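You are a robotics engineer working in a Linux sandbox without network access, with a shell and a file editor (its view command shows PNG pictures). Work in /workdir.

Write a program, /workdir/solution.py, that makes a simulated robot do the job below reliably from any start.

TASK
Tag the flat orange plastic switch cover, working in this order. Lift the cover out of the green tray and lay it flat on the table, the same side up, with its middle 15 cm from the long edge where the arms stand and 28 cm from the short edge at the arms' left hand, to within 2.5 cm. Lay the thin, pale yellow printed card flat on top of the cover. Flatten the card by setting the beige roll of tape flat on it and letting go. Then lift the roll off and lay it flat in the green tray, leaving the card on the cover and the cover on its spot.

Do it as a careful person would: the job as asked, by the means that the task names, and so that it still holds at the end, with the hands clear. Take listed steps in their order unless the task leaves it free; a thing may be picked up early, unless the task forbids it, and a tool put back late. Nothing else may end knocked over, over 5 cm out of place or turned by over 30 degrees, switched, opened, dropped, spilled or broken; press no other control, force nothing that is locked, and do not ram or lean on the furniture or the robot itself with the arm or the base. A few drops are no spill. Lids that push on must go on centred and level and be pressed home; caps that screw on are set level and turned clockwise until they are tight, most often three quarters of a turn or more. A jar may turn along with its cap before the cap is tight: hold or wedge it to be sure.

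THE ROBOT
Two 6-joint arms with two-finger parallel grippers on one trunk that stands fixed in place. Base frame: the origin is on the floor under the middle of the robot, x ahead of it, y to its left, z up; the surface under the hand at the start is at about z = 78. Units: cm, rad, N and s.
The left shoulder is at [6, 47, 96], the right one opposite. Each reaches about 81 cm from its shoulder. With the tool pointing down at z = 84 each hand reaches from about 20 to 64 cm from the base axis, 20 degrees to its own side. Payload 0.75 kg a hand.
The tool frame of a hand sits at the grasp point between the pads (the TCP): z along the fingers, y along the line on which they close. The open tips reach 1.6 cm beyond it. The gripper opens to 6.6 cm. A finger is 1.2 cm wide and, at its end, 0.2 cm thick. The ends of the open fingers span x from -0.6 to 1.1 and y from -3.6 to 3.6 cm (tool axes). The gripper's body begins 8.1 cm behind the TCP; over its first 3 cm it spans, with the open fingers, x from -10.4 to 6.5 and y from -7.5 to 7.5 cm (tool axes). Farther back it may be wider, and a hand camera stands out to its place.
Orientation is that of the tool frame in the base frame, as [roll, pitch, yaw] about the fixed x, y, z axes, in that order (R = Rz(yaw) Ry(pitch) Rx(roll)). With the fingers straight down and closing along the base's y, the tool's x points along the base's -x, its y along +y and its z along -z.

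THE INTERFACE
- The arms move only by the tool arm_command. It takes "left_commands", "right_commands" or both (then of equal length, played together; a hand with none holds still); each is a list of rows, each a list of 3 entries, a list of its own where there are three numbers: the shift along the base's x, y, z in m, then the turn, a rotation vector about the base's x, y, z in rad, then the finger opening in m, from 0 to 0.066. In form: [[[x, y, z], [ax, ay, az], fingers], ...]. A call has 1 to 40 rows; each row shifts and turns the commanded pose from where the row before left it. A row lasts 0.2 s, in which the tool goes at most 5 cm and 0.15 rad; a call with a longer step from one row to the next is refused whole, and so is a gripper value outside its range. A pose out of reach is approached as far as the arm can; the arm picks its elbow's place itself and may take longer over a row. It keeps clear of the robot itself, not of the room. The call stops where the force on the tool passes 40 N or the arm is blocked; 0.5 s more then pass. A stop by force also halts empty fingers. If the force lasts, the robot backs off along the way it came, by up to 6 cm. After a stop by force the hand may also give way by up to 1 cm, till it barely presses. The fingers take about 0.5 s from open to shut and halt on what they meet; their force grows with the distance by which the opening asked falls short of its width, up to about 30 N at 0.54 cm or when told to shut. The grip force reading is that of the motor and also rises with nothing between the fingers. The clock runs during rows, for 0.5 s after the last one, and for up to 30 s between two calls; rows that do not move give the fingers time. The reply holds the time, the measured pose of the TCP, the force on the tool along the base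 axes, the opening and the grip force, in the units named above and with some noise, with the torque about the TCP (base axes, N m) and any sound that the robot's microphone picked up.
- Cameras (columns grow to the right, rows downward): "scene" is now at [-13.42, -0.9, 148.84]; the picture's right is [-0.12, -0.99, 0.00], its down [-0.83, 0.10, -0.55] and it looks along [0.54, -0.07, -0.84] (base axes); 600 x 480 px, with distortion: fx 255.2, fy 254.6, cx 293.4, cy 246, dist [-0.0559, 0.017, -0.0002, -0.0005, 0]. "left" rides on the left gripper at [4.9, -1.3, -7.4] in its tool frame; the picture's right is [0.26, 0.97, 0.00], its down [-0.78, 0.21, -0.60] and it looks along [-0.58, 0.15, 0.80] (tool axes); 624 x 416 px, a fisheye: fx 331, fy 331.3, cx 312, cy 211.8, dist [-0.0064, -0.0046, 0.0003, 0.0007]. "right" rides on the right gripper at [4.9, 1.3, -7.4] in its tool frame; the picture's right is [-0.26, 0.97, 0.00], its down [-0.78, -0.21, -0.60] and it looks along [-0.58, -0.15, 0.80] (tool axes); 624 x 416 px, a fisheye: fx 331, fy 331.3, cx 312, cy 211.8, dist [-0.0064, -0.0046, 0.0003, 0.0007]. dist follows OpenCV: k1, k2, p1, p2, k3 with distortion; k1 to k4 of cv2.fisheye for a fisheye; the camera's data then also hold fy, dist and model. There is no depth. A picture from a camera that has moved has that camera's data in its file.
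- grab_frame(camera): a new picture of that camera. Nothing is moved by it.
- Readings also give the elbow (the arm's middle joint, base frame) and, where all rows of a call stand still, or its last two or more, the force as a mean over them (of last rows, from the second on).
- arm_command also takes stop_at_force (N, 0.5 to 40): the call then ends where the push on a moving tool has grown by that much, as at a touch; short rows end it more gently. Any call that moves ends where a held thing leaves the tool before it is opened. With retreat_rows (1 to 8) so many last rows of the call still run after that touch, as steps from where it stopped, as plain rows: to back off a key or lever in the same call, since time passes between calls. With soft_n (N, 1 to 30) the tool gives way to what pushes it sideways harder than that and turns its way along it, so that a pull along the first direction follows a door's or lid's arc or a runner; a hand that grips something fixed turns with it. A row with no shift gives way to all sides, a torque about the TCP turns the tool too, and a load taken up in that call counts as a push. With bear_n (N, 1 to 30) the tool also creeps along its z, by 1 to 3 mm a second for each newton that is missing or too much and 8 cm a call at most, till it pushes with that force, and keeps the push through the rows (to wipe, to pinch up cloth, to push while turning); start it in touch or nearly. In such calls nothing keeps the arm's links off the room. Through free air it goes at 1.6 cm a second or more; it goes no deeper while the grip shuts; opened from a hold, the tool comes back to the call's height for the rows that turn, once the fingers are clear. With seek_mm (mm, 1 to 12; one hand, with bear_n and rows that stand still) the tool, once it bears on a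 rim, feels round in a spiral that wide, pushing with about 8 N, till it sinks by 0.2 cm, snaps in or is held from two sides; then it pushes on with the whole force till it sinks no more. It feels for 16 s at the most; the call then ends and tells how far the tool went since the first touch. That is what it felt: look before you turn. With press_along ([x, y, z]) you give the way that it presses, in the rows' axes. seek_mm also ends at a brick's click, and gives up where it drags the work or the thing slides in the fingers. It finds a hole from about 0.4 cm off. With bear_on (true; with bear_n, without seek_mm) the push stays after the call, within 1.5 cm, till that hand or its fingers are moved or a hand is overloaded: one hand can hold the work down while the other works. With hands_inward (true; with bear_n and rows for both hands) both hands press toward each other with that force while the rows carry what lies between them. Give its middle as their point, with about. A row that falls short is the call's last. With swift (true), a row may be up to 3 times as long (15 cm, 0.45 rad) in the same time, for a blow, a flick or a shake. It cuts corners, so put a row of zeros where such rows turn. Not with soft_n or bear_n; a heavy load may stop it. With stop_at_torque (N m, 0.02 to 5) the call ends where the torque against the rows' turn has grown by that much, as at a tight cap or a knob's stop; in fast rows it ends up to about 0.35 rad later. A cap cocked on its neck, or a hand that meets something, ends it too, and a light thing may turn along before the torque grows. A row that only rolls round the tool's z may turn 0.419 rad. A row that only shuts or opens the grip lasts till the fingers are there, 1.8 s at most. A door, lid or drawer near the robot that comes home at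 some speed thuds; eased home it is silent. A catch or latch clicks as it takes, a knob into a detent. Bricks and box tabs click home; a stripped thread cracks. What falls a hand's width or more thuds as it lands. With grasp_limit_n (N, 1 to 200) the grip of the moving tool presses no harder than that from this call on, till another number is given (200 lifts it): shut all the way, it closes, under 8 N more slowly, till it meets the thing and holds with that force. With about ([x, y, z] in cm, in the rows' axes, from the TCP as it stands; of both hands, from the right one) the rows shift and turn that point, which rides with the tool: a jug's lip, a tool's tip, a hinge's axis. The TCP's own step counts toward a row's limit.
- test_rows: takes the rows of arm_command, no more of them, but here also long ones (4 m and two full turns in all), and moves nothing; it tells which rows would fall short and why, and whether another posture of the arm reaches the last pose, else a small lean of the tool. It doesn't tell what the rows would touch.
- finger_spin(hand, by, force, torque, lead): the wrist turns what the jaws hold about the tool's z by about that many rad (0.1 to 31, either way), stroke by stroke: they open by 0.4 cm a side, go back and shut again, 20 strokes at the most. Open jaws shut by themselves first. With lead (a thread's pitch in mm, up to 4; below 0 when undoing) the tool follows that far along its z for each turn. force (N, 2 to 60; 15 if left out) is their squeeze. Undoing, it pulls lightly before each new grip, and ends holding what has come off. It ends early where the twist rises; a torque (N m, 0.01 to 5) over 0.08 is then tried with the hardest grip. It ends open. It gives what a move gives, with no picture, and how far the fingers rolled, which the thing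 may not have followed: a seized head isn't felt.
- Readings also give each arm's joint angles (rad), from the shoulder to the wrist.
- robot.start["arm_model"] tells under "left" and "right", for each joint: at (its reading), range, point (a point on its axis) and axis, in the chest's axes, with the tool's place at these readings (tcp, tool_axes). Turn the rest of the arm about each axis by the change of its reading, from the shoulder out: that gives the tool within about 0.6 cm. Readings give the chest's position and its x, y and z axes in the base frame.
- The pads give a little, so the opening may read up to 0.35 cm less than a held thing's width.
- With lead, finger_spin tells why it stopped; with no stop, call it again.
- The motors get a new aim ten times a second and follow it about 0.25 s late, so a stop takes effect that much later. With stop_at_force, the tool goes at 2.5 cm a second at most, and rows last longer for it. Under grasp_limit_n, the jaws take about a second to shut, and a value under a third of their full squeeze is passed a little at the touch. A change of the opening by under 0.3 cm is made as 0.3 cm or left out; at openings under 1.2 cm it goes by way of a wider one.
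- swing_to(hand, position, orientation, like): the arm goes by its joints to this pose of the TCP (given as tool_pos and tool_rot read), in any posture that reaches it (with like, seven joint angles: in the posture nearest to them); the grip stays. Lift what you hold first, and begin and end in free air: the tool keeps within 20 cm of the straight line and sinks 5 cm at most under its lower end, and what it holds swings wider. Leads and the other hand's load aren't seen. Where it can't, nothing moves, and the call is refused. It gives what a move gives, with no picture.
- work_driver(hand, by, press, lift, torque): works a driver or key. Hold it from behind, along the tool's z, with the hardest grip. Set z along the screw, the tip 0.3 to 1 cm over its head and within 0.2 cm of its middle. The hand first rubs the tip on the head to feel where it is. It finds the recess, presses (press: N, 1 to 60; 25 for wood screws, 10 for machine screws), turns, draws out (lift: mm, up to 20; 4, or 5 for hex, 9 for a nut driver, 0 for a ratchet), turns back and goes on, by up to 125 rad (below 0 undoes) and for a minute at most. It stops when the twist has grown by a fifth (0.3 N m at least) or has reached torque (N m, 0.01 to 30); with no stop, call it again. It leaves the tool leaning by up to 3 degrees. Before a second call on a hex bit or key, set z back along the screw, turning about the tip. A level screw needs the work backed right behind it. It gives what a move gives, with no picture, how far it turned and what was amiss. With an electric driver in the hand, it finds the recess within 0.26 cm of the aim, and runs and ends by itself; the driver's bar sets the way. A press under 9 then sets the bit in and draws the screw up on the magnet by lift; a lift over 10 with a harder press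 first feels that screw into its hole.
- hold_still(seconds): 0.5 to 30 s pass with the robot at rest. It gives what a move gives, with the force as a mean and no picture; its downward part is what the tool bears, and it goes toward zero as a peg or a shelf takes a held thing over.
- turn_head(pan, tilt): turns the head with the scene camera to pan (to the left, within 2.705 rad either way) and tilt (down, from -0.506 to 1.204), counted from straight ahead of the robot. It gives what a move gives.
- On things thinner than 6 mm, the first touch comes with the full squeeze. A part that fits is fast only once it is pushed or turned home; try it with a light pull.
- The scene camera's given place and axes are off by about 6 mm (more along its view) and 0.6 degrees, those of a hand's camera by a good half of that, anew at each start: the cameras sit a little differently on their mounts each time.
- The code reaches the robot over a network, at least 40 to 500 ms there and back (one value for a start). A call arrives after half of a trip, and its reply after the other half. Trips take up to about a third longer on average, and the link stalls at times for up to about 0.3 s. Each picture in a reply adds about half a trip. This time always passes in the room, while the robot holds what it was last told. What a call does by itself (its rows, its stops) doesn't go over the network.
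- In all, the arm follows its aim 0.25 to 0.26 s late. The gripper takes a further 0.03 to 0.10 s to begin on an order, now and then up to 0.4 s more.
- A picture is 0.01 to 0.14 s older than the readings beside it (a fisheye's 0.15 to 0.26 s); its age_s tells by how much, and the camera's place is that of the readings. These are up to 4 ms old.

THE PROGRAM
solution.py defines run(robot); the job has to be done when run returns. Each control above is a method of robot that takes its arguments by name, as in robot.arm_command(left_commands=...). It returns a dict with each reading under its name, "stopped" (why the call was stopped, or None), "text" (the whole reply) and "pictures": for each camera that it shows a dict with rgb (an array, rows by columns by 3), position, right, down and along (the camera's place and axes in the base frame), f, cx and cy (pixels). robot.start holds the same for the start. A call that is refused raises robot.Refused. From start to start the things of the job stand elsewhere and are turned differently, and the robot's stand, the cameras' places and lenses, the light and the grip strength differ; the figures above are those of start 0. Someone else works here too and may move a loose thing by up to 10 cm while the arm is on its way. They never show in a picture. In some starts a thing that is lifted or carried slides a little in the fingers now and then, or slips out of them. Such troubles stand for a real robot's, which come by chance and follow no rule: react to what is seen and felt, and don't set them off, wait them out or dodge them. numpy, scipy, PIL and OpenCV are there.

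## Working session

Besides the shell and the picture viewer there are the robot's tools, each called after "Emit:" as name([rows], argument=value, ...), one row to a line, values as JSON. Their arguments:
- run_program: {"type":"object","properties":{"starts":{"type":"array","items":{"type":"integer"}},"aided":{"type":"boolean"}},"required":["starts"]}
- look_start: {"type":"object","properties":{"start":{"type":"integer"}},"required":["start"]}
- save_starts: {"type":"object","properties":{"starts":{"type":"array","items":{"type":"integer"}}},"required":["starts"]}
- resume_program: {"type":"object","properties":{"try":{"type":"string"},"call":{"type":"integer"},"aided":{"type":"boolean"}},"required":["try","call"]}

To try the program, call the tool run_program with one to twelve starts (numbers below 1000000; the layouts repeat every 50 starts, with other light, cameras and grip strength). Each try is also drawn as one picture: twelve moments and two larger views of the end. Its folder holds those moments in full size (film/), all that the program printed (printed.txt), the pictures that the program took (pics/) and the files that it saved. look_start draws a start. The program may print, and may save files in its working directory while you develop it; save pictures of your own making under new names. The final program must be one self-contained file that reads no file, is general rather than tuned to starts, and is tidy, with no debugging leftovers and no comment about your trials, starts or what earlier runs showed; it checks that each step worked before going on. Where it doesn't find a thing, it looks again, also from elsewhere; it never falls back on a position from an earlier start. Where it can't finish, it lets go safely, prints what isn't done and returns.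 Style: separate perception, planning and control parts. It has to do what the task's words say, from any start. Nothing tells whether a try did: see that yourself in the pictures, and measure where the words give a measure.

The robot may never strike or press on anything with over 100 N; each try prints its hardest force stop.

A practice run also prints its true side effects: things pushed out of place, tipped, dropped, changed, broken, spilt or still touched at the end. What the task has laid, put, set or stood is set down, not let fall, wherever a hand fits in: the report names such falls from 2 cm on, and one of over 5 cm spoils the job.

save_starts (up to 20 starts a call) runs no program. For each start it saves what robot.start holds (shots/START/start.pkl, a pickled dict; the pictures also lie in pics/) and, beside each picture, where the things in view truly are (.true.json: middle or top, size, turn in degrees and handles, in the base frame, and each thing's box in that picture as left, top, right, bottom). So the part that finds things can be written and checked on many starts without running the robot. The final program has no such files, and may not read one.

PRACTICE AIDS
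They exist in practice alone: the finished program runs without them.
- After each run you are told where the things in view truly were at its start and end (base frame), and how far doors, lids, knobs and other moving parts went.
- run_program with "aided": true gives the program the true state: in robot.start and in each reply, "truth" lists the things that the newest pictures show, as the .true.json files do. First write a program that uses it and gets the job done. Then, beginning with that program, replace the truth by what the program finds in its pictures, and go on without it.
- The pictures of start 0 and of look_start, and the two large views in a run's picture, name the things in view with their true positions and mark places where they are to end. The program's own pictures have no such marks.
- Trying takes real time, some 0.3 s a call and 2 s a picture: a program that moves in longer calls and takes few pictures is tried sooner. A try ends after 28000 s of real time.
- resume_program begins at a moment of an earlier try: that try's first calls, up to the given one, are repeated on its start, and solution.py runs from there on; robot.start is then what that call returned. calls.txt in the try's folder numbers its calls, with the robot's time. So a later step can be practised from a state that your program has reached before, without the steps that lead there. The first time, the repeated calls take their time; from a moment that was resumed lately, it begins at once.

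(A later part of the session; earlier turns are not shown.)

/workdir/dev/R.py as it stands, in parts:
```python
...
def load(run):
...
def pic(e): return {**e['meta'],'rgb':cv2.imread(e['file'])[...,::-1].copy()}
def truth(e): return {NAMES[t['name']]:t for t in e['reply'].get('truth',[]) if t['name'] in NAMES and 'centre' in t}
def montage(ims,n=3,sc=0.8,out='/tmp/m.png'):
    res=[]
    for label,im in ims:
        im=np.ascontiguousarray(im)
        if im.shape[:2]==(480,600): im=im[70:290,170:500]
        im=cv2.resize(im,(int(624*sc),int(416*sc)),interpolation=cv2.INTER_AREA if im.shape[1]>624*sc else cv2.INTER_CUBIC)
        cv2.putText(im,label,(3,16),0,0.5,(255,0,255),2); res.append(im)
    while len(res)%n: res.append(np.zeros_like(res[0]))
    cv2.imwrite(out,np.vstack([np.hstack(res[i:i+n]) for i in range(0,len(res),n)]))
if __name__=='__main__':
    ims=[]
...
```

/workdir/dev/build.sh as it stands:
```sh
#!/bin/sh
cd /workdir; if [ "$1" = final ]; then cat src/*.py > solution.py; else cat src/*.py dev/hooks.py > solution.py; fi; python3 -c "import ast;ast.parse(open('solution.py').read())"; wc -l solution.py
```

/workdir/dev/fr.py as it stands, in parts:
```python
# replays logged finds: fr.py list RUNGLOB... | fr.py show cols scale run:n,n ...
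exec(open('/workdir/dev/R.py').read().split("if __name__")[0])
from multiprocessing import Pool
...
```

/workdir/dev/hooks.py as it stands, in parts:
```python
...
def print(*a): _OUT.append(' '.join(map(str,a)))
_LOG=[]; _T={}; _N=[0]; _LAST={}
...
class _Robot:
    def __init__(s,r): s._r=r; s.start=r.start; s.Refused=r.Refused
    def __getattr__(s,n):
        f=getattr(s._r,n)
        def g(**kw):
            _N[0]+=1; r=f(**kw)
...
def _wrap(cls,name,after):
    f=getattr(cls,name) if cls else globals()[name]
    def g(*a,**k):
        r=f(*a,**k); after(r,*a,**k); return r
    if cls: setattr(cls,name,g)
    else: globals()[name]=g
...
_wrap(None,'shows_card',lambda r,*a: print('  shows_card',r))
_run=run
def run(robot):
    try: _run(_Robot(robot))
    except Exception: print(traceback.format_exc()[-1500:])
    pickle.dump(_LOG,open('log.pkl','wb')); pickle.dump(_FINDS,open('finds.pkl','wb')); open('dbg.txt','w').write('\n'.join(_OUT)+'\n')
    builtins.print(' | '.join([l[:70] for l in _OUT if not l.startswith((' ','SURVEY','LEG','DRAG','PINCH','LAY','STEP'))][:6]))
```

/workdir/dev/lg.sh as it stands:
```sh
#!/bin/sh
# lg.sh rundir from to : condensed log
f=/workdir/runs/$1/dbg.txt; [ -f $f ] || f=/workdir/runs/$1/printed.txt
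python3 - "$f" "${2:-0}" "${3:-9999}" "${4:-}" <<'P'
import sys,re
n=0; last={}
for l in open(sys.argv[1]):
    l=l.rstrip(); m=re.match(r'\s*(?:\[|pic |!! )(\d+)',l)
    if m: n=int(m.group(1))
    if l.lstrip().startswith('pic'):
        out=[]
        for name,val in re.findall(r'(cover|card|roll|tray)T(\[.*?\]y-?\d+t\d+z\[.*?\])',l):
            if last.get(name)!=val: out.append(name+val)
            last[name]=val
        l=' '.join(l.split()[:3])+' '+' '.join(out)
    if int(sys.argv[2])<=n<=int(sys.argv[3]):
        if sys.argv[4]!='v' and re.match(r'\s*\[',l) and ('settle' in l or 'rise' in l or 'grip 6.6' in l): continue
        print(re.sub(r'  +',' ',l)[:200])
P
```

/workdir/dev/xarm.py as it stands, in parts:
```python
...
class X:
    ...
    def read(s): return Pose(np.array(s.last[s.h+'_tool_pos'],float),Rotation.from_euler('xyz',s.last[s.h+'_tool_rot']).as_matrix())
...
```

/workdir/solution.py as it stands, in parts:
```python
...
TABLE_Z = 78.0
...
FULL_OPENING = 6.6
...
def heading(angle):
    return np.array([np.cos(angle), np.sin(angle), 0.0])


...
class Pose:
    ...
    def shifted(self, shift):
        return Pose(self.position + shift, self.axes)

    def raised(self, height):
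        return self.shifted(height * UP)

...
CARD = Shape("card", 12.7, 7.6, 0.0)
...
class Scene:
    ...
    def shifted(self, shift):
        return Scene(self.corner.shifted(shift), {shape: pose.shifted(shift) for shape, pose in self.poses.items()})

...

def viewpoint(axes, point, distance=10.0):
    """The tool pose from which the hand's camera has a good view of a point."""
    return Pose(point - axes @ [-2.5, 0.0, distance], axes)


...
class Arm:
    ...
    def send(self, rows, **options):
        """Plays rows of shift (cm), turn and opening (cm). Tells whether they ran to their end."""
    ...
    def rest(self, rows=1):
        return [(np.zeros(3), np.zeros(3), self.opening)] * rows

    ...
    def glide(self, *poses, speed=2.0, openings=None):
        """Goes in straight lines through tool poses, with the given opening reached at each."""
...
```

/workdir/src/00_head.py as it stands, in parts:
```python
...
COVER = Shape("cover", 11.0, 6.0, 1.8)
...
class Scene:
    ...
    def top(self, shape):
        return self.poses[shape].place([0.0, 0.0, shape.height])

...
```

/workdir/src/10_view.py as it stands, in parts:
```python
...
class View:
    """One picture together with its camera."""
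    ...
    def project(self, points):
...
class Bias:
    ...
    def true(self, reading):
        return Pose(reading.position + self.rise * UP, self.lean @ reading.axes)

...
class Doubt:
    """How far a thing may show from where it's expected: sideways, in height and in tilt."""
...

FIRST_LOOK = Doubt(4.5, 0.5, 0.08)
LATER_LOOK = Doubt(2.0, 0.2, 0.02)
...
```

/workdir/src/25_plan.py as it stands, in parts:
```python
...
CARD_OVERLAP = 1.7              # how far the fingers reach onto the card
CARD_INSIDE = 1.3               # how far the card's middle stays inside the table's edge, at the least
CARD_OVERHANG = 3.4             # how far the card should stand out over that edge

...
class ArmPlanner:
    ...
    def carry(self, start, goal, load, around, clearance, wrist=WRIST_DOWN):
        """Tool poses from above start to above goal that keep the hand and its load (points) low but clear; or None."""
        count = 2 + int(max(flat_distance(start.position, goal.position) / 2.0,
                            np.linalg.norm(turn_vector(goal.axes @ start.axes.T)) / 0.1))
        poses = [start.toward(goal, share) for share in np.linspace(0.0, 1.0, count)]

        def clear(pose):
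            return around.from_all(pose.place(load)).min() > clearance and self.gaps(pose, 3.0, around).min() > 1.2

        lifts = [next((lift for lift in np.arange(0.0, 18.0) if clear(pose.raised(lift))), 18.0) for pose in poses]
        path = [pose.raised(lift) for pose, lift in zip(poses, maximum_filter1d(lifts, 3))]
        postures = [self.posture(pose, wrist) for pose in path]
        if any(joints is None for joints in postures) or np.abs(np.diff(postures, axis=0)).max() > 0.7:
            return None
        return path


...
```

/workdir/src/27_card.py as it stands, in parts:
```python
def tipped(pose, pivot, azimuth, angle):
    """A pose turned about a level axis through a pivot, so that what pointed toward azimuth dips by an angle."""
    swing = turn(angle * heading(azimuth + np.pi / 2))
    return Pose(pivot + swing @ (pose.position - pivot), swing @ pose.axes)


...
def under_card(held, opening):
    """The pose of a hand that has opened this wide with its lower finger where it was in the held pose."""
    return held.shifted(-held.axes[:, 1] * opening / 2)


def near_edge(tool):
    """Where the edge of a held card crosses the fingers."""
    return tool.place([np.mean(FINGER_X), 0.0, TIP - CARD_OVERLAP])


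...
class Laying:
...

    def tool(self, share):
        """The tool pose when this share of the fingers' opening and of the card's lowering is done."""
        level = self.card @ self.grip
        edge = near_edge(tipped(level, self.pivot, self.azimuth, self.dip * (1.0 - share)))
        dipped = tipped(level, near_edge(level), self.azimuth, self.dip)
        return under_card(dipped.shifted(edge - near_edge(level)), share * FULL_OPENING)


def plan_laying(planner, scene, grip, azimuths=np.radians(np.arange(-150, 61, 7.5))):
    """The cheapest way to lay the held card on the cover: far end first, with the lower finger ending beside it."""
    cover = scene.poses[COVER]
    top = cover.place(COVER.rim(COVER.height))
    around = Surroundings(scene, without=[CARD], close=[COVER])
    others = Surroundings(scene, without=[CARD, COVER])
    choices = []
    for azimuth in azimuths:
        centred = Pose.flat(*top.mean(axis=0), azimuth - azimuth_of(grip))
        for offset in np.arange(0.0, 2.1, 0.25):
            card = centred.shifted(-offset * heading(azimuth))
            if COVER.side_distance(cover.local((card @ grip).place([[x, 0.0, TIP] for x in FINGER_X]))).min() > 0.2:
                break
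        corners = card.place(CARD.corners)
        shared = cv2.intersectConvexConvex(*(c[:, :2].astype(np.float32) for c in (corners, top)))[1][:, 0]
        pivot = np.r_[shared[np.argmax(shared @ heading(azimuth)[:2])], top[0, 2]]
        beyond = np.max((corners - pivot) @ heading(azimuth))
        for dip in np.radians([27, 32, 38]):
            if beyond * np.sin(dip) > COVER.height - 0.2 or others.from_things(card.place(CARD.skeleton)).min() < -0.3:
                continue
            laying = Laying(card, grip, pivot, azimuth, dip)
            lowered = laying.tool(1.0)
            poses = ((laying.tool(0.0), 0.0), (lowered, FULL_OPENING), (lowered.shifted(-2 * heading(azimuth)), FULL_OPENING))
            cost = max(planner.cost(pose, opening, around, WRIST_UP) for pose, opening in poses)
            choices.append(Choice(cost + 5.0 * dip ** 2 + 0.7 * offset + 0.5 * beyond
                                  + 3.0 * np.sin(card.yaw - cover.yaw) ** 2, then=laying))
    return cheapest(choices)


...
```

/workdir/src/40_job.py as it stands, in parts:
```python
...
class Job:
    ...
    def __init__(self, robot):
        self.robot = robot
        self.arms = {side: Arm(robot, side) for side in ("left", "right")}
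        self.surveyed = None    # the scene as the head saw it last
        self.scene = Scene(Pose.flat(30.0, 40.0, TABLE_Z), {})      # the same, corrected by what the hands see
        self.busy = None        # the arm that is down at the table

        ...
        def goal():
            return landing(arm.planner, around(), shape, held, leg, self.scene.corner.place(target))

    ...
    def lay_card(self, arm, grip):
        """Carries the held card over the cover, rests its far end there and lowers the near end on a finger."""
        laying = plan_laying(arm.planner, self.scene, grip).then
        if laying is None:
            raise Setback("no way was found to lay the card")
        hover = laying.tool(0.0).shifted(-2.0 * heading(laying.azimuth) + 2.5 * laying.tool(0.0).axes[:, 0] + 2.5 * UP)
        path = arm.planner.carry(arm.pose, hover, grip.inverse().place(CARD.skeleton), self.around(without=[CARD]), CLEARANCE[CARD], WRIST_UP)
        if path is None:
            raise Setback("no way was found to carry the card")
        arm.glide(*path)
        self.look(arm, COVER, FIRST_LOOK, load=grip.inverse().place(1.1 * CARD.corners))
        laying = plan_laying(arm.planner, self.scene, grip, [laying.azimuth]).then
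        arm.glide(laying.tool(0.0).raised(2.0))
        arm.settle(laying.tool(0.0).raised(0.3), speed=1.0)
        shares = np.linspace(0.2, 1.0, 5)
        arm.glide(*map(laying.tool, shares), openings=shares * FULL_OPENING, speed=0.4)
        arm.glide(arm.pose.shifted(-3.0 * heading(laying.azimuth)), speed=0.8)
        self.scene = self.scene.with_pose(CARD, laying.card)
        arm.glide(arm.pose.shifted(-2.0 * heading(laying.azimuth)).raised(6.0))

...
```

```bash
cd /workdir; for s in 3 4 5; do grep -n "^PINCH" -B3 runs/012_start$s/dbg.txt | grep "pic " | tail -1 | cut -c1-30; done; sed -n 44,52p runs/012_start4/calls.txt | cut -c1-150
python3 - <<'E'
s=open('src/27_card.py').read()
old=s[s.index("    def tool(self, share):"):s.index("def plan_laying")]
new='''    def tool(self, height, opening=None):
        """The tool pose when the card's near edge is so high over the cover; it levers shut fingers a little apart."""
        level = self.card @ self.grip
        reach = (self.pivot - near_edge(level)) @ heading(self.azimuth)
        tilt = min(self.dip, np.arcsin(min(1.0, height / reach)))
        edge = near_edge(tipped(level, self.pivot, self.azimuth, tilt))
        dipped = tipped(level, near_edge(level), self.azimuth, self.dip)
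        opening = CARD_OVERLAP * np.sin(self.dip - tilt) if opening is None else opening
        return under_card(dipped.shifted(edge - near_edge(level)), opening)


'''
s=s.replace(old,new)
s=s.replace("""            lowered = laying.tool(1.0)
            poses = ((laying.tool(0.0), 0.0), (lowered, FULL_OPENING), (lowered.shifted(-2 * heading(azimuth)), FULL_OPENING))""",
"""            lowered = laying.tool(0.0, FULL_OPENING)
            poses = ((laying.tool(CARD.length), 0.0), (laying.tool(CARD_RELEASE), 0.0),
                     (lowered, FULL_OPENING), (lowered.shifted(-2 * heading(azimuth)), FULL_OPENING))""")
open('src/27_card.py','w').write(s)
s=open('src/25_plan.py').read()
s=s.replace("CARD_OVERHANG = 3.4 ","CARD_RELEASE = 1.8              # how high over the cover the card's near edge is when the fingers open\nCARD_OVERHANG = 3.4 ")
s=s.replace("""        lifts = [next((lift for lift in np.arange(0.0, 18.0) if clear(pose.raised(lift))), 18.0) for pose in poses]
        path = [pose.raised(lift) for pose, lift in zip(poses, maximum_filter1d(lifts, 3))]
""","""        heights = [next((z for z in np.arange(goal.position[2], TABLE_Z + 26.0, 0.5) if clear(at_height(pose, z))), np.inf)
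                   for pose in poses]
        if max(heights) == np.inf:
            return None
        path = [at_height(pose, z) for pose, z in zip(poses, maximum_filter1d(heights, 3))]
""")
s=s.replace("""def viewpoint(""","""def at_height(pose, z):
    return pose.raised(z - pose.position[2])


def viewpoint(""")
open('src/25_plan.py','w').write(s)
s=open('src/10_view.py').read()
s=s.replace("FIRST_LOOK = Doubt(4.5,","FIRST_LOOK = Doubt(7.0,")
open('src/10_view.py','w').write(s)
s=open('src/40_job.py').read()
s=s.replace("laying.tool(0.0)","laying.tool(CARD.length)")
s=s.replace("""        shares = np.linspace(0.2, 1.0, 5)
        arm.glide(*map(laying.tool, shares), openings=shares * FULL_OPENING, speed=0.4)
""","""        arm.send(arm.rest(2), grasp_limit_n=2.0)
        arm.glide(*map(laying.tool, np.linspace(6.0, CARD_RELEASE, 6)), speed=0.5)
        arm.glide(laying.tool(0.0, FULL_OPENING), openings=[FULL_OPENING], speed=0.4)
        arm.send(arm.rest(), grasp_limit_n=200.0)
""")
open('src/40_job.py','w').write(s)
h=open('dev/hooks.py').read()
h=h.replace("_run=run\n","""_STOP=[]
#STOP
class _Done(Exception): pass
def _stop(r,*a,**k): raise _Done()
for _n in _STOP: _wrap(Job,_n,_stop)
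_run=run
""")
h=h.replace("    except Exception: print(traceback","    except _Done: pass\n    except Exception: print(traceback")
h=h.replace("def __init__(s,r): s._r=r; s.start=r.start; s.Refused=r.Refused","""def __init__(s,r):
        s._r=r; s.start=dict(r.start); s.Refused=r.Refused
        if len(s.start.get('pictures') or {})<3:
            s.start['pictures']={c:r.grab_frame(camera=c)['pictures'][c] for c in ('left','right')}; _N[0]+=2; _LOG.extend([(-i,'grab_frame',{'camera':c},{},{c:{}}) for i,c in enumerate(('left','right'))])""")
open('dev/hooks.py','w').write(h)
open('dev/build.sh','w').write('''#!/bin/sh
cd /workdir; if [ "$1" = final ]; then cat src/*.py > solution.py; else cat src/*.py dev/hooks.py | sed "s/^#STOP/_STOP='$1'.split()/" > solution.py; fi; python3 -c "import ast;ast.parse(open('solution.py').read())"; wc -l solution.py
''')
E
dev/build.sh lay_card
```

```text
122-   pic 103 scene coverT[45
52-   pic 49 scene coverT[45.2
47-   pic 45 scene coverT[44.5
44 71.3 s arm_command
45 72.4 s arm_command
46 74.1 s arm_command
47 78.7 s arm_command
48 79.8 s turn_head
49 80.0 s grab_frame
50 84.5 s arm_command
51 86.8 s arm_command
52 88.5 s swing_to
1620 solution.py
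```

Emit:
resume_program(try="012_start4", call=49, aided=true)

```text
start 4: the program ran to its end; ended at 103 s after 15 calls; force stops 0; side effects: route card is still touched; route card doesn't lie flat; picture: runs/013_start4/film.png
truly, at the start (base frame, cm): blank switch cover middle [52.2, -35.0, 79.7], turned 0.0 degrees; moulder table top [50.0, -30.0, 78.0], turned 0.0 degrees; head route card middle [61.8, 15.0, 78.0], turned -9.0 degrees; tape roll middle [40.2, 9.4, 80.4], turned 128.0 degrees; moulder good tray top [52.2, -35.0, 78.8], turned 0.0 degrees; moulder good tray middle [52.2, -35.0, 81.0], turned 0.0 degrees
truly, at the end (base frame, cm): blank switch cover middle [45.2, -7.5, 78.9], turned 32.0 degrees; moulder table top [50.0, -30.0, 78.0], turned 0.0 degrees; head route card middle [62.1, 18.4, 79.5], turned -9.0 degrees; tape roll middle [40.2, 9.4, 80.4], turned 128.0 degrees; moulder good tray top [52.2, -35.0, 78.8], turned 0.0 degrees; measuring jug middle [55.2, -60.0, 85.2], turned 90.0 degrees; moulder good tray middle [52.2, -35.0, 81.0], turned 0.0 degrees
Traceback (most recent call last):
  File "solution.py", line 1616, in
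```

Emit:
resume_program(try="012_start3", call=48, aided=true)

```text
start 3: the program ran to its end; ended at 93 s after 15 calls; force stops 0; side effects: route card is still touched; route card doesn't lie flat; picture: runs/014_start3/film.png
truly, at the start (base frame, cm): blank switch cover middle [41.9, -30.0, 79.7], turned 0.0 degrees; moulder table top [50.0, -25.0, 78.0], turned 0.0 degrees; head route card middle [57.7, 18.3, 78.0], turned -43.0 degrees; tape roll middle [35.7, 14.7, 80.4], turned -13.0 degrees; moulder good tray top [41.9, -30.0, 78.8], turned 0.0 degrees; moulder good tray middle [41.9, -30.0, 81.0], turned 0.0 degrees; measuring jug middle [44.9, -55.0, 85.2], turned 90.0 degrees
truly, at the end (base frame, cm): blank switch cover middle [45.4, -2.7, 78.9], turned 31.0 degrees; moulder table top [50.0, -25.0, 78.0], turned 0.0 degrees; head route card middle [58.0, 21.1, 79.2], turned -44.0 degrees; tape roll middle [35.7, 14.7, 80.4], turned -13.0 degrees; moulder good tray top [41.9, -30.0, 78.8], turned 0.0 degrees; measuring jug middle [44.9, -55.0, 85.2], turned 90.0 degrees; moulder good tray middle [41.9, -30.0, 81.0], turned 0.0 degrees
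Traceback (most recent call last):
  File "solution.py", line 1616, in
```

```bash
cd /workdir; tail -8 runs/013_start4/dbg.txt | cut -c1-200; sed -i 's/    except Exception: print(traceback.format_exc()\[-1500:\])/    except Exception: print("CRASH "+" ".join(traceback.format_exc().split("\\n")[-2:-5:-1])); print("  "+traceback.format_exc()[-1500:].replace("\\n","\\n  "))/; s/\[l\[:70\] for l in _OUT/[l[:250 if l.startswith("CRASH") else 70] for l in _OUT/' dev/hooks.py
```

```text
  File "solution.py", line 814, in carry
    heights = [next((z for z in np.arange(goal.position[2], TABLE_Z + 26.0, 0.5) if clear(at_height(pose, z))), np.inf)
               ~~~~^^^^^^^^^^^^^^^^^^^^^^^^^^^^^^^^^^^^^^^^^^^^^^^^^^^^^^^^^^^^^^^^^^^^^^^^^^^^^^^^^^^^^^^^^^^^^^^^^^^^
  File "solution.py", line 814, in <genexpr>
    heights = [next((z for z in np.arange(goal.position[2], TABLE_Z + 26.0, 0.5) if clear(at_height(pose, z))), np.inf)
                                                                                          ^^^^^^^^^
NameError: name 'at_height' is not defined
```

```bash
cd /workdir; python3 - <<'E'
s=open('src/20_kin.py').read()
s=s.replace("""def viewpoint(""","""def at_height(pose, z):
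    return pose.raised(z - pose.position[2])


def viewpoint(""")
open('src/20_kin.py','w').write(s)
open('dev/lint.py','w').write('''import ast,builtins,glob,sys
src=''.join(open(f).read() for f in sorted(glob.glob('/workdir/src/*.py'))); t=ast.parse(src)
defs=set(dir(builtins)); used=set(); attrs=set(); top=set(); meths=set()
for n in ast.walk(t):
    if isinstance(n,(ast.FunctionDef,ast.ClassDef)): defs.add(n.name); meths.add(n.name)
    elif isinstance(n,ast.arg): defs.add(n.arg)
    elif isinstance(n,ast.alias): defs.add((n.asname or n.name)); top.add(n.asname or n.name)
    elif isinstance(n,ast.ExceptHandler) and n.name: defs.add(n.name)
    elif isinstance(n,ast.Name):
        (used if isinstance(n.ctx,ast.Load) else defs).add(n.id)
        if not isinstance(n.ctx,ast.Load): top.add(n.id)
    elif isinstance(n,ast.Attribute): attrs.add(n.attr)
if used-defs: print('UNDEFINED',used-defs)
un={n for n in (top|meths)-used-attrs if not n.startswith('_') and n!='run'}
if un: print('unused',un)
if len(sys.argv)>1: print('long lines',[i+1 for i,l in enumerate(src.split('\\n')) if len(l)>120])
''')
E
echo "python3 dev/lint.py" >> dev/build.sh; dev/build.sh lay_card
```

```text
1624 solution.py
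unused {'centre_card'}
```

Emit:
resume_program(try="012_start4", call=49, aided=true)

```text
start 4: the program ran to its end; ended at 126 s after 31 calls; force stops 0; side effects: none; picture: runs/015_start4/film.png
truly, at the start (base frame, cm): blank switch cover middle [52.2, -35.0, 79.7], turned 0.0 degrees; moulder table top [50.0, -30.0, 78.0], turned 0.0 degrees; head route card middle [61.8, 15.0, 78.0], turned -9.0 degrees; tape roll middle [40.2, 9.4, 80.4], turned 128.0 degrees; moulder good tray top [52.2, -35.0, 78.8], turned 0.0 degrees; moulder good tray middle [52.2, -35.0, 81.0], turned 0.0 degrees
truly, at the end (base frame, cm): blank switch cover middle [44.6, -7.5, 78.9], turned 31.0 degrees; moulder table top [50.0, -30.0, 78.0], turned 0.0 degrees; head route card middle [44.2, -6.5, 79.8], turned 40.0 degrees; tape roll middle [40.2, 9.4, 80.4], turned 128.0 degrees; moulder good tray top [52.2, -35.0, 78.8], turned 0.0 degrees; moulder good tray middle [52.2, -35.0, 81.0], turned 0.0 degrees; measuring jug middle [55.2, -60.0, 85.2], turned 90.0 degrees
```

Emit:
resume_program(try="012_start3", call=48, aided=true)

```text
start 3: the program ran to its end; ended at 114 s after 32 calls; force stops 0; side effects: none; picture: runs/016_start3/film.png
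truly, at the start (base frame, cm): blank switch cover middle [41.9, -30.0, 79.7], turned 0.0 degrees; moulder table top [50.0, -25.0, 78.0], turned 0.0 degrees; head route card middle [57.7, 18.3, 78.0], turned -43.0 degrees; tape roll middle [35.7, 14.7, 80.4], turned -13.0 degrees; moulder good tray top [41.9, -30.0, 78.8], turned 0.0 degrees; moulder good tray middle [41.9, -30.0, 81.0], turned 0.0 degrees; measuring jug middle [44.9, -55.0, 85.2], turned 90.0 degrees
truly, at the end (base frame, cm): blank switch cover middle [49.4, -1.1, 78.9], turned 34.0 degrees; moulder table top [50.0, -25.0, 78.0], turned 0.0 degrees; head route card middle [46.0, -4.4, 79.8], turned 6.0 degrees; tape roll middle [35.7, 14.7, 80.4], turned -13.0 degrees; moulder good tray top [41.9, -30.0, 78.8], turned 0.0 degrees; moulder good tray middle [41.9, -30.0, 81.0], turned 0.0 degrees; measuring jug middle [44.9, -55.0, 85.2], turned 90.0 degrees
```

```bash
cd /workdir; cat > dev/lay.sh <<'E'
#!/bin/sh
for d in "$@"; do echo "== $d"; sed -n '/shows_card/,/SURVEY/p' /workdir/runs/$d/dbg.txt | grep -v "settle\|grip\|rise err\|shows_card" | sed 's/ rollT.*//; s/  */ /g; s/t0z\[78.0, 79.8\]//; s/coverT/C/; s/cardT/K/; s/pic //' | awk '{k=$0; sub(/^ [0-9]+ [a-z]+/,"",k); if (k!=p) print; if ($0 ~ /C\[/) p=k}' | cut -c1-150; done
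E
chmod +x dev/lay.sh; dev/lay.sh 015_start4 016_start3
```

```text
== 015_start4
LAY az-15 dip32 card[41.69 -8.1 79.8 ]y34 cover[43.38 -8.56 78. ]y31 cost4.9
 [16 t109] l at[35.68 -9.31 88.92] w0.00 lay_card err[ 0.41 0.21 -0.68][ 2.3 -0.9 -0.5]
 17 scene C[45.2, -7.5, 78.9]y32 K[41.1, -9.1, 85.1]y36t36z[81.1, 89.2]
 18 left C[45.2, -7.5, 78.9]y32 K[41.1, -9.2, 85.1]y36t36z[81.1, 89.2]
 locate cover exp [43.38 -8.56 78. ]y31 -> [44.72 -8.48 78. ]y31 lean[ 1.7 2.1 -1.1] rise-0.44 vis0.42 m0.90 odd1.3
LAY az-15 dip32 card[43.03 -8.03 79.8 ]y34 cover[44.72 -8.48 78. ]y31 cost4.9
 [19 t111] l at[39.21 -7.66 88.61] w0.00 lay_card err[ 0.02 -0.11 0.01][-0.2 0.2 0.1]
 20 scene C[45.2, -7.5, 78.9]y32 K[44.9, -7.1, 85.5]y39t31z[81.8, 89.3]
 [23 t118] l at[37.57 -7.14 81.98] w0.70 lay_card err[-0.02 -0.02 0.14][ 0.4 -0.4 -0.5]
 24 scene C[44.6, -7.5, 78.9]y31 K[43.9, -6.4, 80.8]y39t9z[79.7, 82.0]
 [25 t120] l at[38.73 -7.24 81.91] w6.60 lay_card err[-0.25 0.26 -0.63][0.3 0.1 0.2]
 26 scene C[44.6, -7.5, 78.9]y31 K[44.2, -6.5, 79.8]y40t0z[79.8, 79.8]
 [28 t124] l at[36.29 -6.26 81.78] w6.57 lay_card err[ 0.44 0.23 -0.14][ 0.7 -0.2 0.1]
 [30 t126] l at[34.18 -5.96 87.39] w6.60 lay_card err[-0.18 -0.22 -0.39][-0.1 0.4 0.1]
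== 016_start3
LAY az0 dip32 card[43.37 -4.17 79.8 ]y15 cover[43.62 -4.17 78. ]y31 cost4.4
 [16 t98] l at[36.95 -4.86 89.16] w0.00 lay_card err[ 0.29 0.28 -0.65][2.4 0. 0. ]
 17 scene C[45.4, -2.7, 78.9]y31 K[42.4, -6.0, 84.0]y14t40z[79.4, 88.6]
 18 left C[45.4, -2.7, 78.9]y31 K[42.4, -6.0, 84.0]y14t40z[79.3, 88.6]
 locate cover exp [43.62 -4.17 78. ]y31 -> [45.77 -5.12 78. ]y-53 lean[ 6.1 -3.1 3.4] rise0.13 vis0.48 m0.78 odd0.8
LAY az0 dip32 card[45.52 -5.12 79.8 ]y15 cover[45.77 -5.12 78. ]y-53 cost7.1
 [19 t100] l at[40.48 -3.81 88.3 ] w0.00 lay_card err[-0.23 -0.23 -0.15][ 0.3 0.4 -0.4]
 20 scene C[48.1, -2.5, 78.9]y36 K[46.1, -5.2, 83.5]y10t37z[79.4, 87.7]
 [24 t107] l at[39.22 -2.93 81.14] w1.20 lay_card err[ 0.13 0.65 -0.7 ][0.5 0.6 0.6]
 25 scene C[49.4, -1.1, 78.9]y34 K[46.0, -4.4, 79.8]y6t1z[79.6, 80.0]
 [26 t110] l at[40.49 -3.58 82.66] w6.58 lay_card err[-0.04 0. 0.11][0.4 0.1 0.1]
 27 scene C[49.4, -1.1, 78.9]y34 K[46.0, -4.4, 79.8]y6t0z[79.8, 79.9]
 [29 t112] l at[38.16 -3.27 82.67] w6.53 lay_card err[0.66 0.33 0. ][-0.1 -0.3 0.4]
 [31 t114] l at[35.54 -3.46 87.59] w6.60 lay_card err[-0.62 -0.19 -1.08][ 0.4 0.7 -0.1]
```

```bash
cd /workdir; python3 dev/fr.py show 2 0.9 016_start3:18 015_start4:18 012_start1:60 012_start5:59; grep "locate card" runs/016_start3/dbg.txt runs/015_start4/dbg.txt | cut -c1-200; grep -h "locate c" runs/012_start[15]/dbg.txt | tail -12 | grep -v "vis1.00\|vis0.[67]"| cut -c1-200
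```

```text
016_start3 18 cover OK vis0.48 m0.78 odd0.8 d[ 1.3 -2.7  0.3] r[ -3.  -3. -84.]
015_start4 18 cover OK vis0.42 m0.90 odd1.3 d[ 2.1 -0.6  1.2] r[-3. -4.  3.]
012_start1 60 cover OK vis0.83 m1.00 odd2.0 d[-0.7 -0.1 -1.2] r[-1.  2.  0.]
012_start5 59 cover OK vis0.49 m1.00 odd0.4 d[-0.5 -0.4 -0.1] r[-1.  0.  1.]
runs/016_start3/dbg.txt:  locate card exp [58.6  22.09 78.  ]y-43 -> [56.25 19.64 78.  ]y-43 lean[ 2.6 -4.5  3.6] rise0.00 vis0.60 m1.00 odd1.1
runs/016_start3/dbg.txt:  locate card exp [56.25 19.64 78.  ]y-43 -> [56.18 19.72 78.  ]y-43 lean[ 2.6 -4.9  3.6] rise0.12 vis0.81 m1.00 odd0.7
runs/015_start4/dbg.txt:  locate card exp [62.14 19.35 78.  ]y-9 -> [60.37 17.53 78.  ]y-9 lean[ 1.3 -2.2  2.4] rise-0.02 vis0.86 m0.99 odd0.6
runs/015_start4/dbg.txt:  locate card exp [60.37 17.53 78.  ]y-9 -> [60.23 17.61 78.  ]y-9 lean[ 1.3 -2.4  2.4] rise-0.00 vis0.76 m0.99 odd0.2
  locate card exp [56.32 16.81 78.  ]y90 -> [56.39 17.31 78.  ]y90 lean[ 1.1  1.3 -0.8] rise-0.49 vis0.89 m1.00 odd1.1
  locate card exp [56.39 17.31 78.  ]y90 -> [56.53 17.38 78.  ]y91 lean[ 1.1  1.3 -0.8] rise-0.50 vis0.83 m0.96 odd0.0
  locate cover exp [45.22 -7.3  78.  ]y-44 -> [45.11 -7.17 78.  ]y-44 lean[-0. -1. -1.] rise0.45 vis0.83 m1.00 odd2.0
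  locate cover exp [ 47.3  -30.59  78.8 ]y-2 -> [ 47.43 -30.65  78.8 ]y-3 lean[-4.  -1.1  2.2] rise0.07 vis0.81 m1.00 odd1.3
  locate card exp [61.16 19.61 78.  ]y-8 -> [60.38 19.49 78.  ]y-8 lean[ 1.9 -1.4 -1.7] rise-0.00 vis0.96 m1.00 odd0.5
  locate card exp [60.92 23.89 78.  ]y-8 -> [60.82 24.19 78.  ]y-8 lean[ 1.7 -1.7 -1. ] rise0.05 vis0.88 m1.00 odd0.5
  locate card exp [60.82 24.19 78.  ]y-8 -> [60.84 24.14 78.  ]y-8 lean[ 1.7 -1.8 -1. ] rise0.09 vis0.85 m0.99 odd0.2
  locate cover exp [44.89 -2.03 78.  ]y47 -> [44.72 -2.55 78.  ]y47 lean[ 2.6 -1.4 -1.6] rise0.26 vis0.49 m1.00 odd0.4
```

View /tmp/m.png

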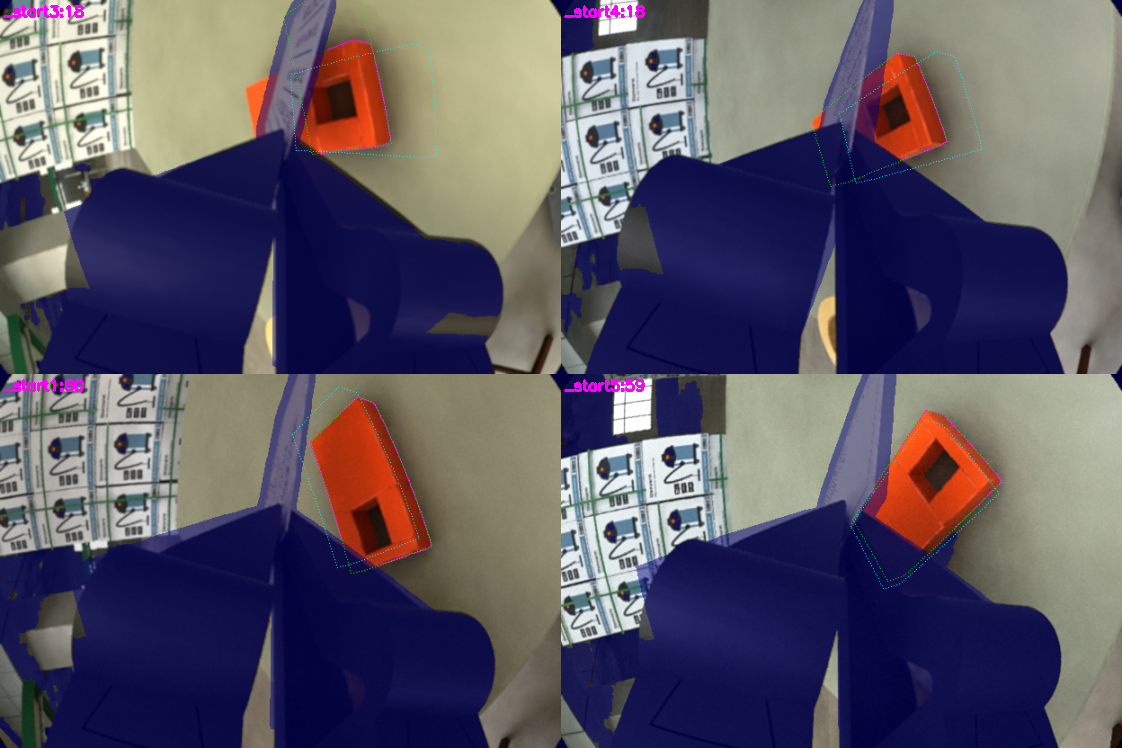

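```bash
cd /workdir; cat > dev/zoom.py <<'E'
exec(open('/workdir/dev/R.py').read().split("if __name__")[0])
ims=[]
for a in sys.argv[1:]:
    run,n=a.split(':'); P=load(run); E=P[int(n)]; v=View(pic(E)); T=[truth(P[k]) for k in sorted(P) if k<=int(n) and COVER in truth(P[k])][-1]
    u,w=v.project(np.array(T[COVER]['centre'])).round().astype(int); im=cv2.imread(E['file'])[w-26:w+26,u-32:u+32]
    im=cv2.resize(im,None,fx=5,fy=5,interpolation=cv2.INTER_NEAREST); cv2.putText(im,a[-10:],(3,14),0,0.45,(255,0,255),1); ims.append(im)
while len(ims)%4: ims.append(np.zeros_like(ims[0]))
cv2.imwrite('/tmp/m.png',np.vstack([np.hstack(ims[i:i+4]) for i in range(0,len(ims),4)]))
E
for r in 011_start1 011_start3; do grep -B1 "^SURVEY" runs/$r/dbg.txt | grep -o "pic [0-9]*" | tr '\n' ' '; echo; done
python3 dev/zoom.py 012_start1:72 012_start3:127 012_start4:75 012_start5:71 012_start5:104 012_start1:96 012_start3:205 016_start3:27 2>&1 | tail -3
python3 - <<'E'
import json,glob,numpy as np
out=[]
for s in range(30):
    t=json.load(open(glob.glob(f'/workdir/shots/{s}/pics/*scene*.true.json')[0])); t=t if isinstance(t,list) else t.get('things',t)
    d={x['name']:x for x in t}
    try:
        top=d['moulder table'].get('top'); spot=np.array([top[0]-5,top[1]+22]); out.append(round(float(np.hypot(*(np.array(d['tape roll']['centre'][:2])-spot))),1))
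    except Exception as e: out.append(None)
print(out)
E
```

```text
pic 4 pic 31 pic 47 pic 69 pic 77 pic 85 pic 93 pic 101 pic 109 pic 117 pic 125 pic 133 pic 141 pic 149 pic 157 pic 165 
pic 4 pic 32 pic 47 pic 60 pic 69 pic 78 pic 97 pic 113 pic 123 pic 134 pic 145 pic 158 pic 185 pic 191 pic 197 pic 203 
    run,n=a.split(':'); P=load(run); E=P[int(n)]; v=View(pic(E)); T=[truth(P[k]) for k in sorted(P) if k<=int(n) and COVER in truth(P[k])][-1]
                                       ~^^^^^^^^
KeyError: 96
[20.9, 15.2, 17.8, 20.0, 18.0, 12.5, 14.7, 17.3, 13.5, 15.2, 18.3, 12.0, 13.0, 12.6, 18.0, 14.6, 17.0, 11.8, 21.7, None, 14.6, 18.2, 15.9, 17.9, 13.7, 14.5, 13.8, 14.5, 14.2, 19.1]
```

```bash
cd /workdir; for r in 012_start1 012_start3; do grep -B1 "^SURVEY" runs/$r/dbg.txt | grep -o "pic [0-9]*" | tr '\n' ' '; echo; done
a=$(grep -B1 "^SURVEY" runs/012_start1/dbg.txt | grep -o "pic [0-9]*" | tail -2 | head -1 | cut -c5-)
python3 dev/zoom.py 012_start1:72 012_start3:127 012_start4:75 012_start5:71 012_start5:104 012_start1:$a 011_start1:69 011_start3:113 011_start3:158 016_start3:27 015_start4:26 011_start3:203 2>&1 | tail -3
```

```text
pic 4 pic 30 pic 46 pic 72 pic 102 pic 133 
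pic 4 pic 31 pic 47 pic 58 pic 67 pic 76 pic 85 pic 94 pic 103 pic 127 pic 146 pic 172 pic 209 
```

View /tmp/m.png

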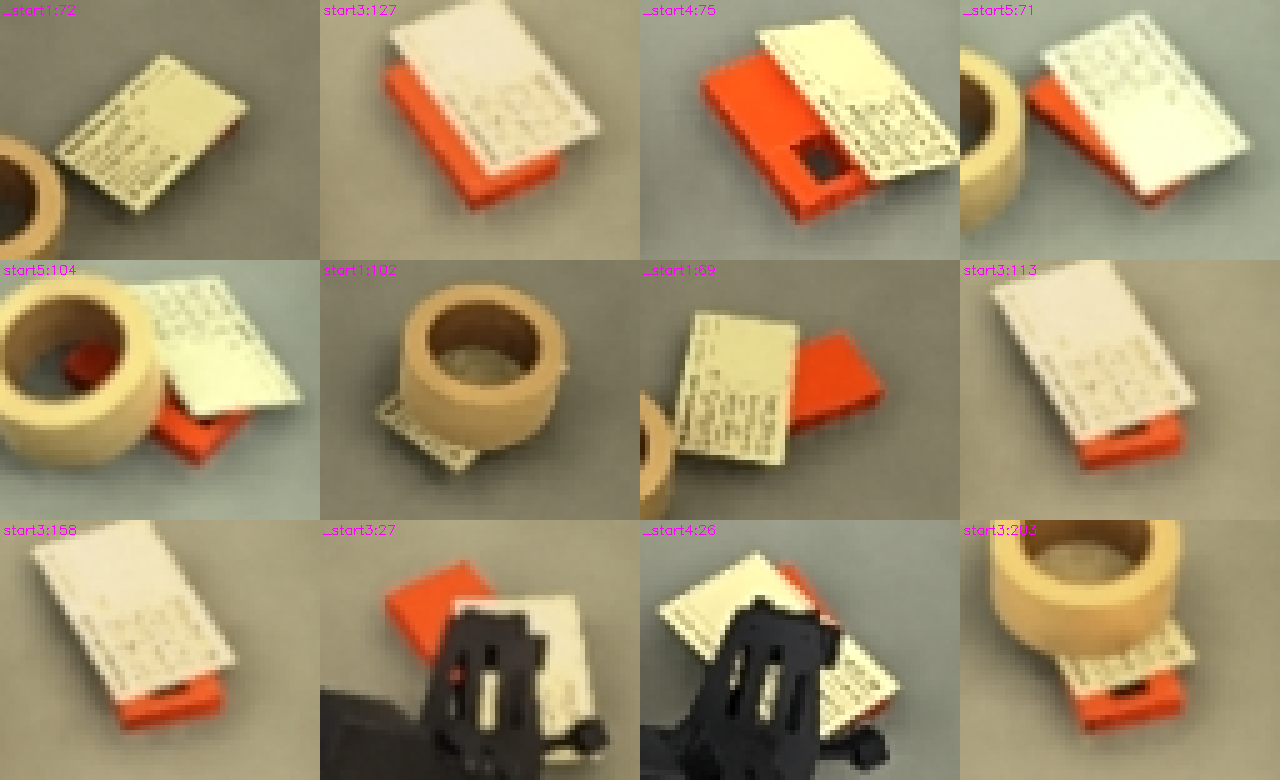

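```bash
cd /workdir; python3 dev/fr.py show 2 1.0 012_start3:39,157,175 012_start7:38
```

```text
012_start3 39 card NONE vis0.79 m0.67 odd0.0 d[ 0.2 -0.   0. ] r[-0. -0. -2.]
012_start3 157 roll OK vis0.50 m0.76 odd0.0 d[ 0.2  0.3 -0. ] r[-0. -0.  5.]
012_start3 175 roll OK vis0.96 m0.75 odd1.0 d[-0.1  0.2  0.4] r[-1.  1. 11.]
012_start7 38 card NONE vis0.62 m0.68 odd0.0 d[-0.  -0.3  0. ] r[-0. -0. -2.]
```

View /tmp/m.png

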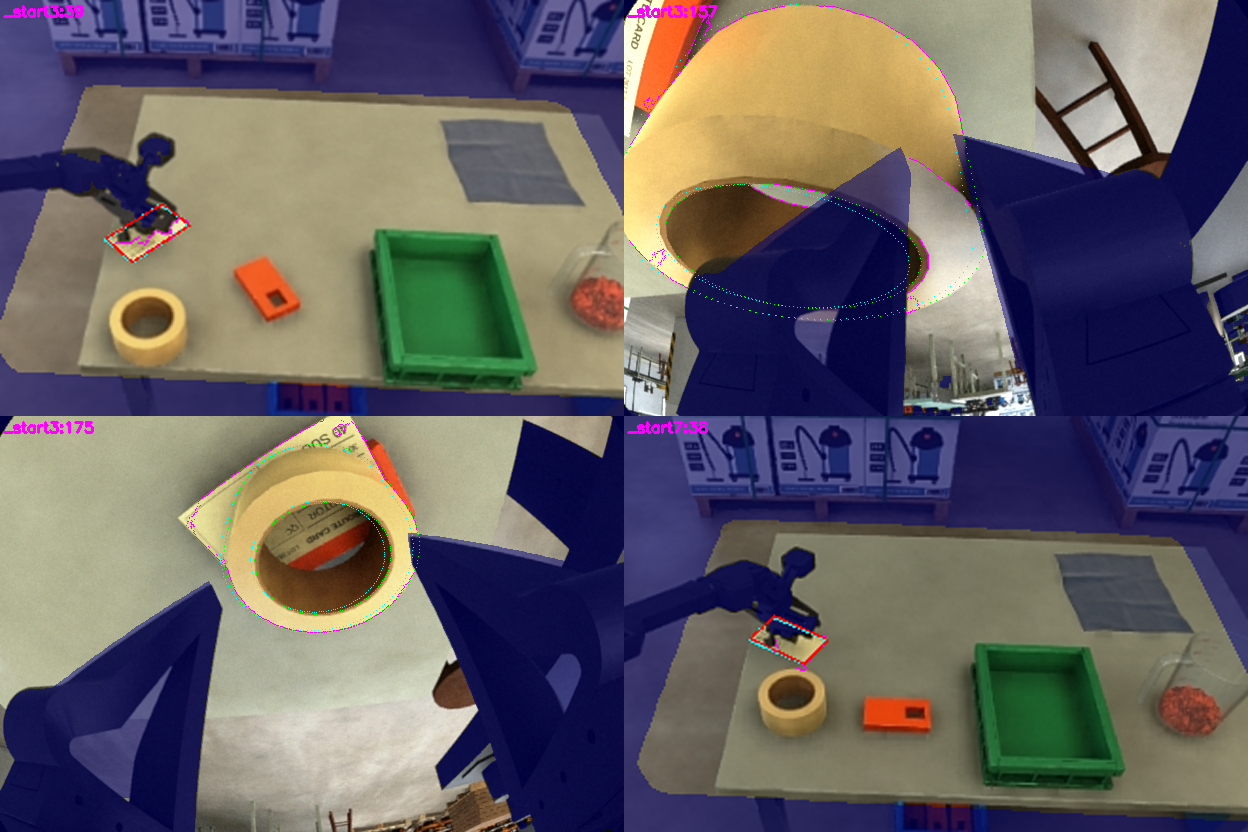

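```bash
cd /workdir; python3 dev/fr.py show 2 1.0 011_start3:168,170,172,118; dev/lg.sh 011_start3 165 173 | cut -c1-170
```

```text
011_start3 118 roll OK vis0.94 m0.76 odd0.9 d[ 0.5  0.1 -0.6] r[1. 3. 7.]
011_start3 168 roll OK vis0.50 m0.83 odd1.3 d[ 0.1  0.9 -1.1] r[11.  1. -3.]
011_start3 170 roll NONE vis0.52 m0.50 odd2.2 d[ 1.   0.7 -2.6] r[ 5. -9. -7.]
011_start3 172 roll NONE vis0.48 m0.53 odd2.4 d[ 0.8  0.1 -2. ] r[ -5. -10.  -5.]
 [165 t276] l at[36.42 19.2 80.96] w4.44 pick err[0.05 0.22 0.09][ 0.1 -0.1 -0.1]
 [166 t278] l at[36.5 19.17 80.95] w1.81 grip 0.0 33.1
 [167 t279] l at[36.58 19.27 84.84] w2.56 put err[ 0.08 0.1 -0.11][ 0.3 -0.1 -0.2]
pic 168 left roll[36.1, 15.3, 82.5]y-14t5z[79.6, 85.4]
 inspect roll rel None nofit
 [169 t283] l at[42.36 9.16 86.96] w1.74 put err[ 0.08 -0.06 -0.63][ 0.3 0.3 -0.1]
pic 170 left roll[41.6, 5.2, 84.6]y-16t5z[81.7, 87.5]
 inspect roll rel None nofit
 [171 t287] l at[46.2 2.68 86.31] w1.74 put err[ 0.12 0.16 -0.44][ 0.3 -0.1 0.3]
pic 172 left roll[45.5, -1.2, 83.9]y-17t5z[81.0, 86.8]
 inspect roll rel None nofit
pic 173 scene roll[45.5, -1.3, 83.9]y-17t5z[81.0, 86.8]
 inspect roll rel [-2.21 0.29 -0. ][-0. 0. 0.] vis0.81 m0.70 odd0.0
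```

View /tmp/m.png

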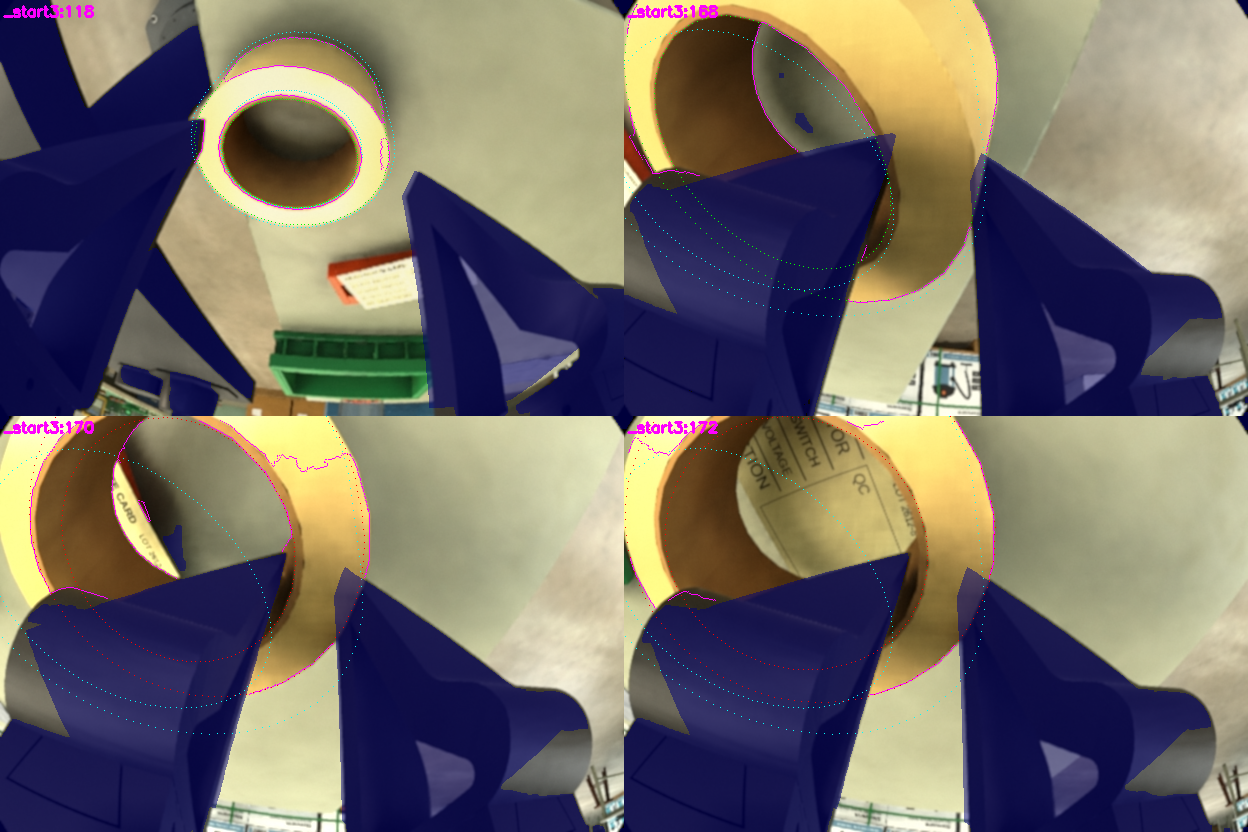

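```bash
cd /workdir; cat >> dev/R.py <<'E'
E
python3 - <<'E'
s=open('/workdir/dev/sv2.py').read()
s=s.replace("top=[t for t in P[n]['reply']['truth'] if t['name']=='moulder table'][0]['top']","top=table_top(run)")
open('/workdir/dev/sv2.py','w').write(s)
s=open('/workdir/dev/R.py').read()
s=s.replace("def montage","""def shot_truth(k):
    d={}
    for f in glob.glob(f'/workdir/shots/{k%50}/pics/*.true.json'):
        t=json.load(open(f)); t=t if isinstance(t,list) else t.get('things',t)
        for x in t: d.setdefault(x['name'],{}).update(x)
    return d
def table_top(run): return shot_truth(int(run.split('start')[-1]))['moulder table']['top']
def montage""")
open('/workdir/dev/R.py','w').write(s)
E
python3 dev/sv2.py '010*' '011*' '012*' 2>&1 | tail -40
```

```text
010_start1:105 0.9s cover[-13.1  -4.5  -0. ]y-39t0/0 card[ 1.5 -0.3 -1.8]y1t0/0
010_start1:127 0.9s cover[-13.1  -4.5  -0. ]y-39t0/0 card[ 26.1 -30.6  -1. ]y7t26/0 roll[ 1.6 -0.2 -1.8]y0t0/0
010_start1:156 NONE
010_start2:82 0.7s cover[  5.7 -54.7   1.2]y-89t38/0 card[21.3 40.7 -1.8]y69t0/0 roll[ 1.7 -0.4 -1.8]y0t0/0
010_start2:104 0.6s cover[  6.  -54.8   1.2]y-90t39/0 card[ 1.8 -0.4 -1.8]y-1t0/0
010_start3:103 0.8s cover[-0.6  0.9 -0. ]y14t0/0 card[ 1.4 -0.2 -1.8]y0t0/0
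010_start4:57 0.6s card[ 2.1 12.2  0.4]y-16t15/0
010_start5:4 0.4s cover[ 0.3 -0.8 -0. ]y-1t0/0
010_start5:87 1.1s cover[  6.6 -54.7   1.1]y61t21/0 card[ 27.7 -30.7  -0.8]y-19t17/0 roll[ 1.9 -0.1 -1.8]y0t0/0
010_start5:110 NONE
011_start1:69 NONE
011_start5:4 0.5s cover[ 0.4 -0.9 -0. ]y-0t0/0
012_start1:72 0.9s cover[-22.7  -1.4  -0. ]y53t0/0 card[ 1.7 -0.3 -1.8]y2t0/0
012_start1:102 1.1s cover[  2.8 -56.4   1.2]y-35t24/0 card[-6.3 39.8 -1.8]y18t0/0 roll[ 1.4 -0.2 -1.8]y0t0/0
012_start1:133 NONE
012_start3:172 1.3s card[16.3 39.4 -0.7]y-42t18/0
012_start4:75 0.8s card[ 0.1 -0.  -0.1]y0t17/18
012_start5:4 0.4s cover[ 0.4 -0.8 -0. ]y-1t0/0
012_start5:71 0.7s cover[  6.3 -54.6   1.1]y65t18/0 card[ 1.5 -0.2 -1.8]y0t0/0
012_start5:104 1.3s cover[  4.4 -52.8   1.1]y59t18/0 card[ 0.7 -0.2 -0.4]y-1t11/13 roll[-0.1 -0.1  0.4]y0t14/14
012_start8:99 0.6s cover[-0.3 -0.1 -0. ]y2t0/180
```

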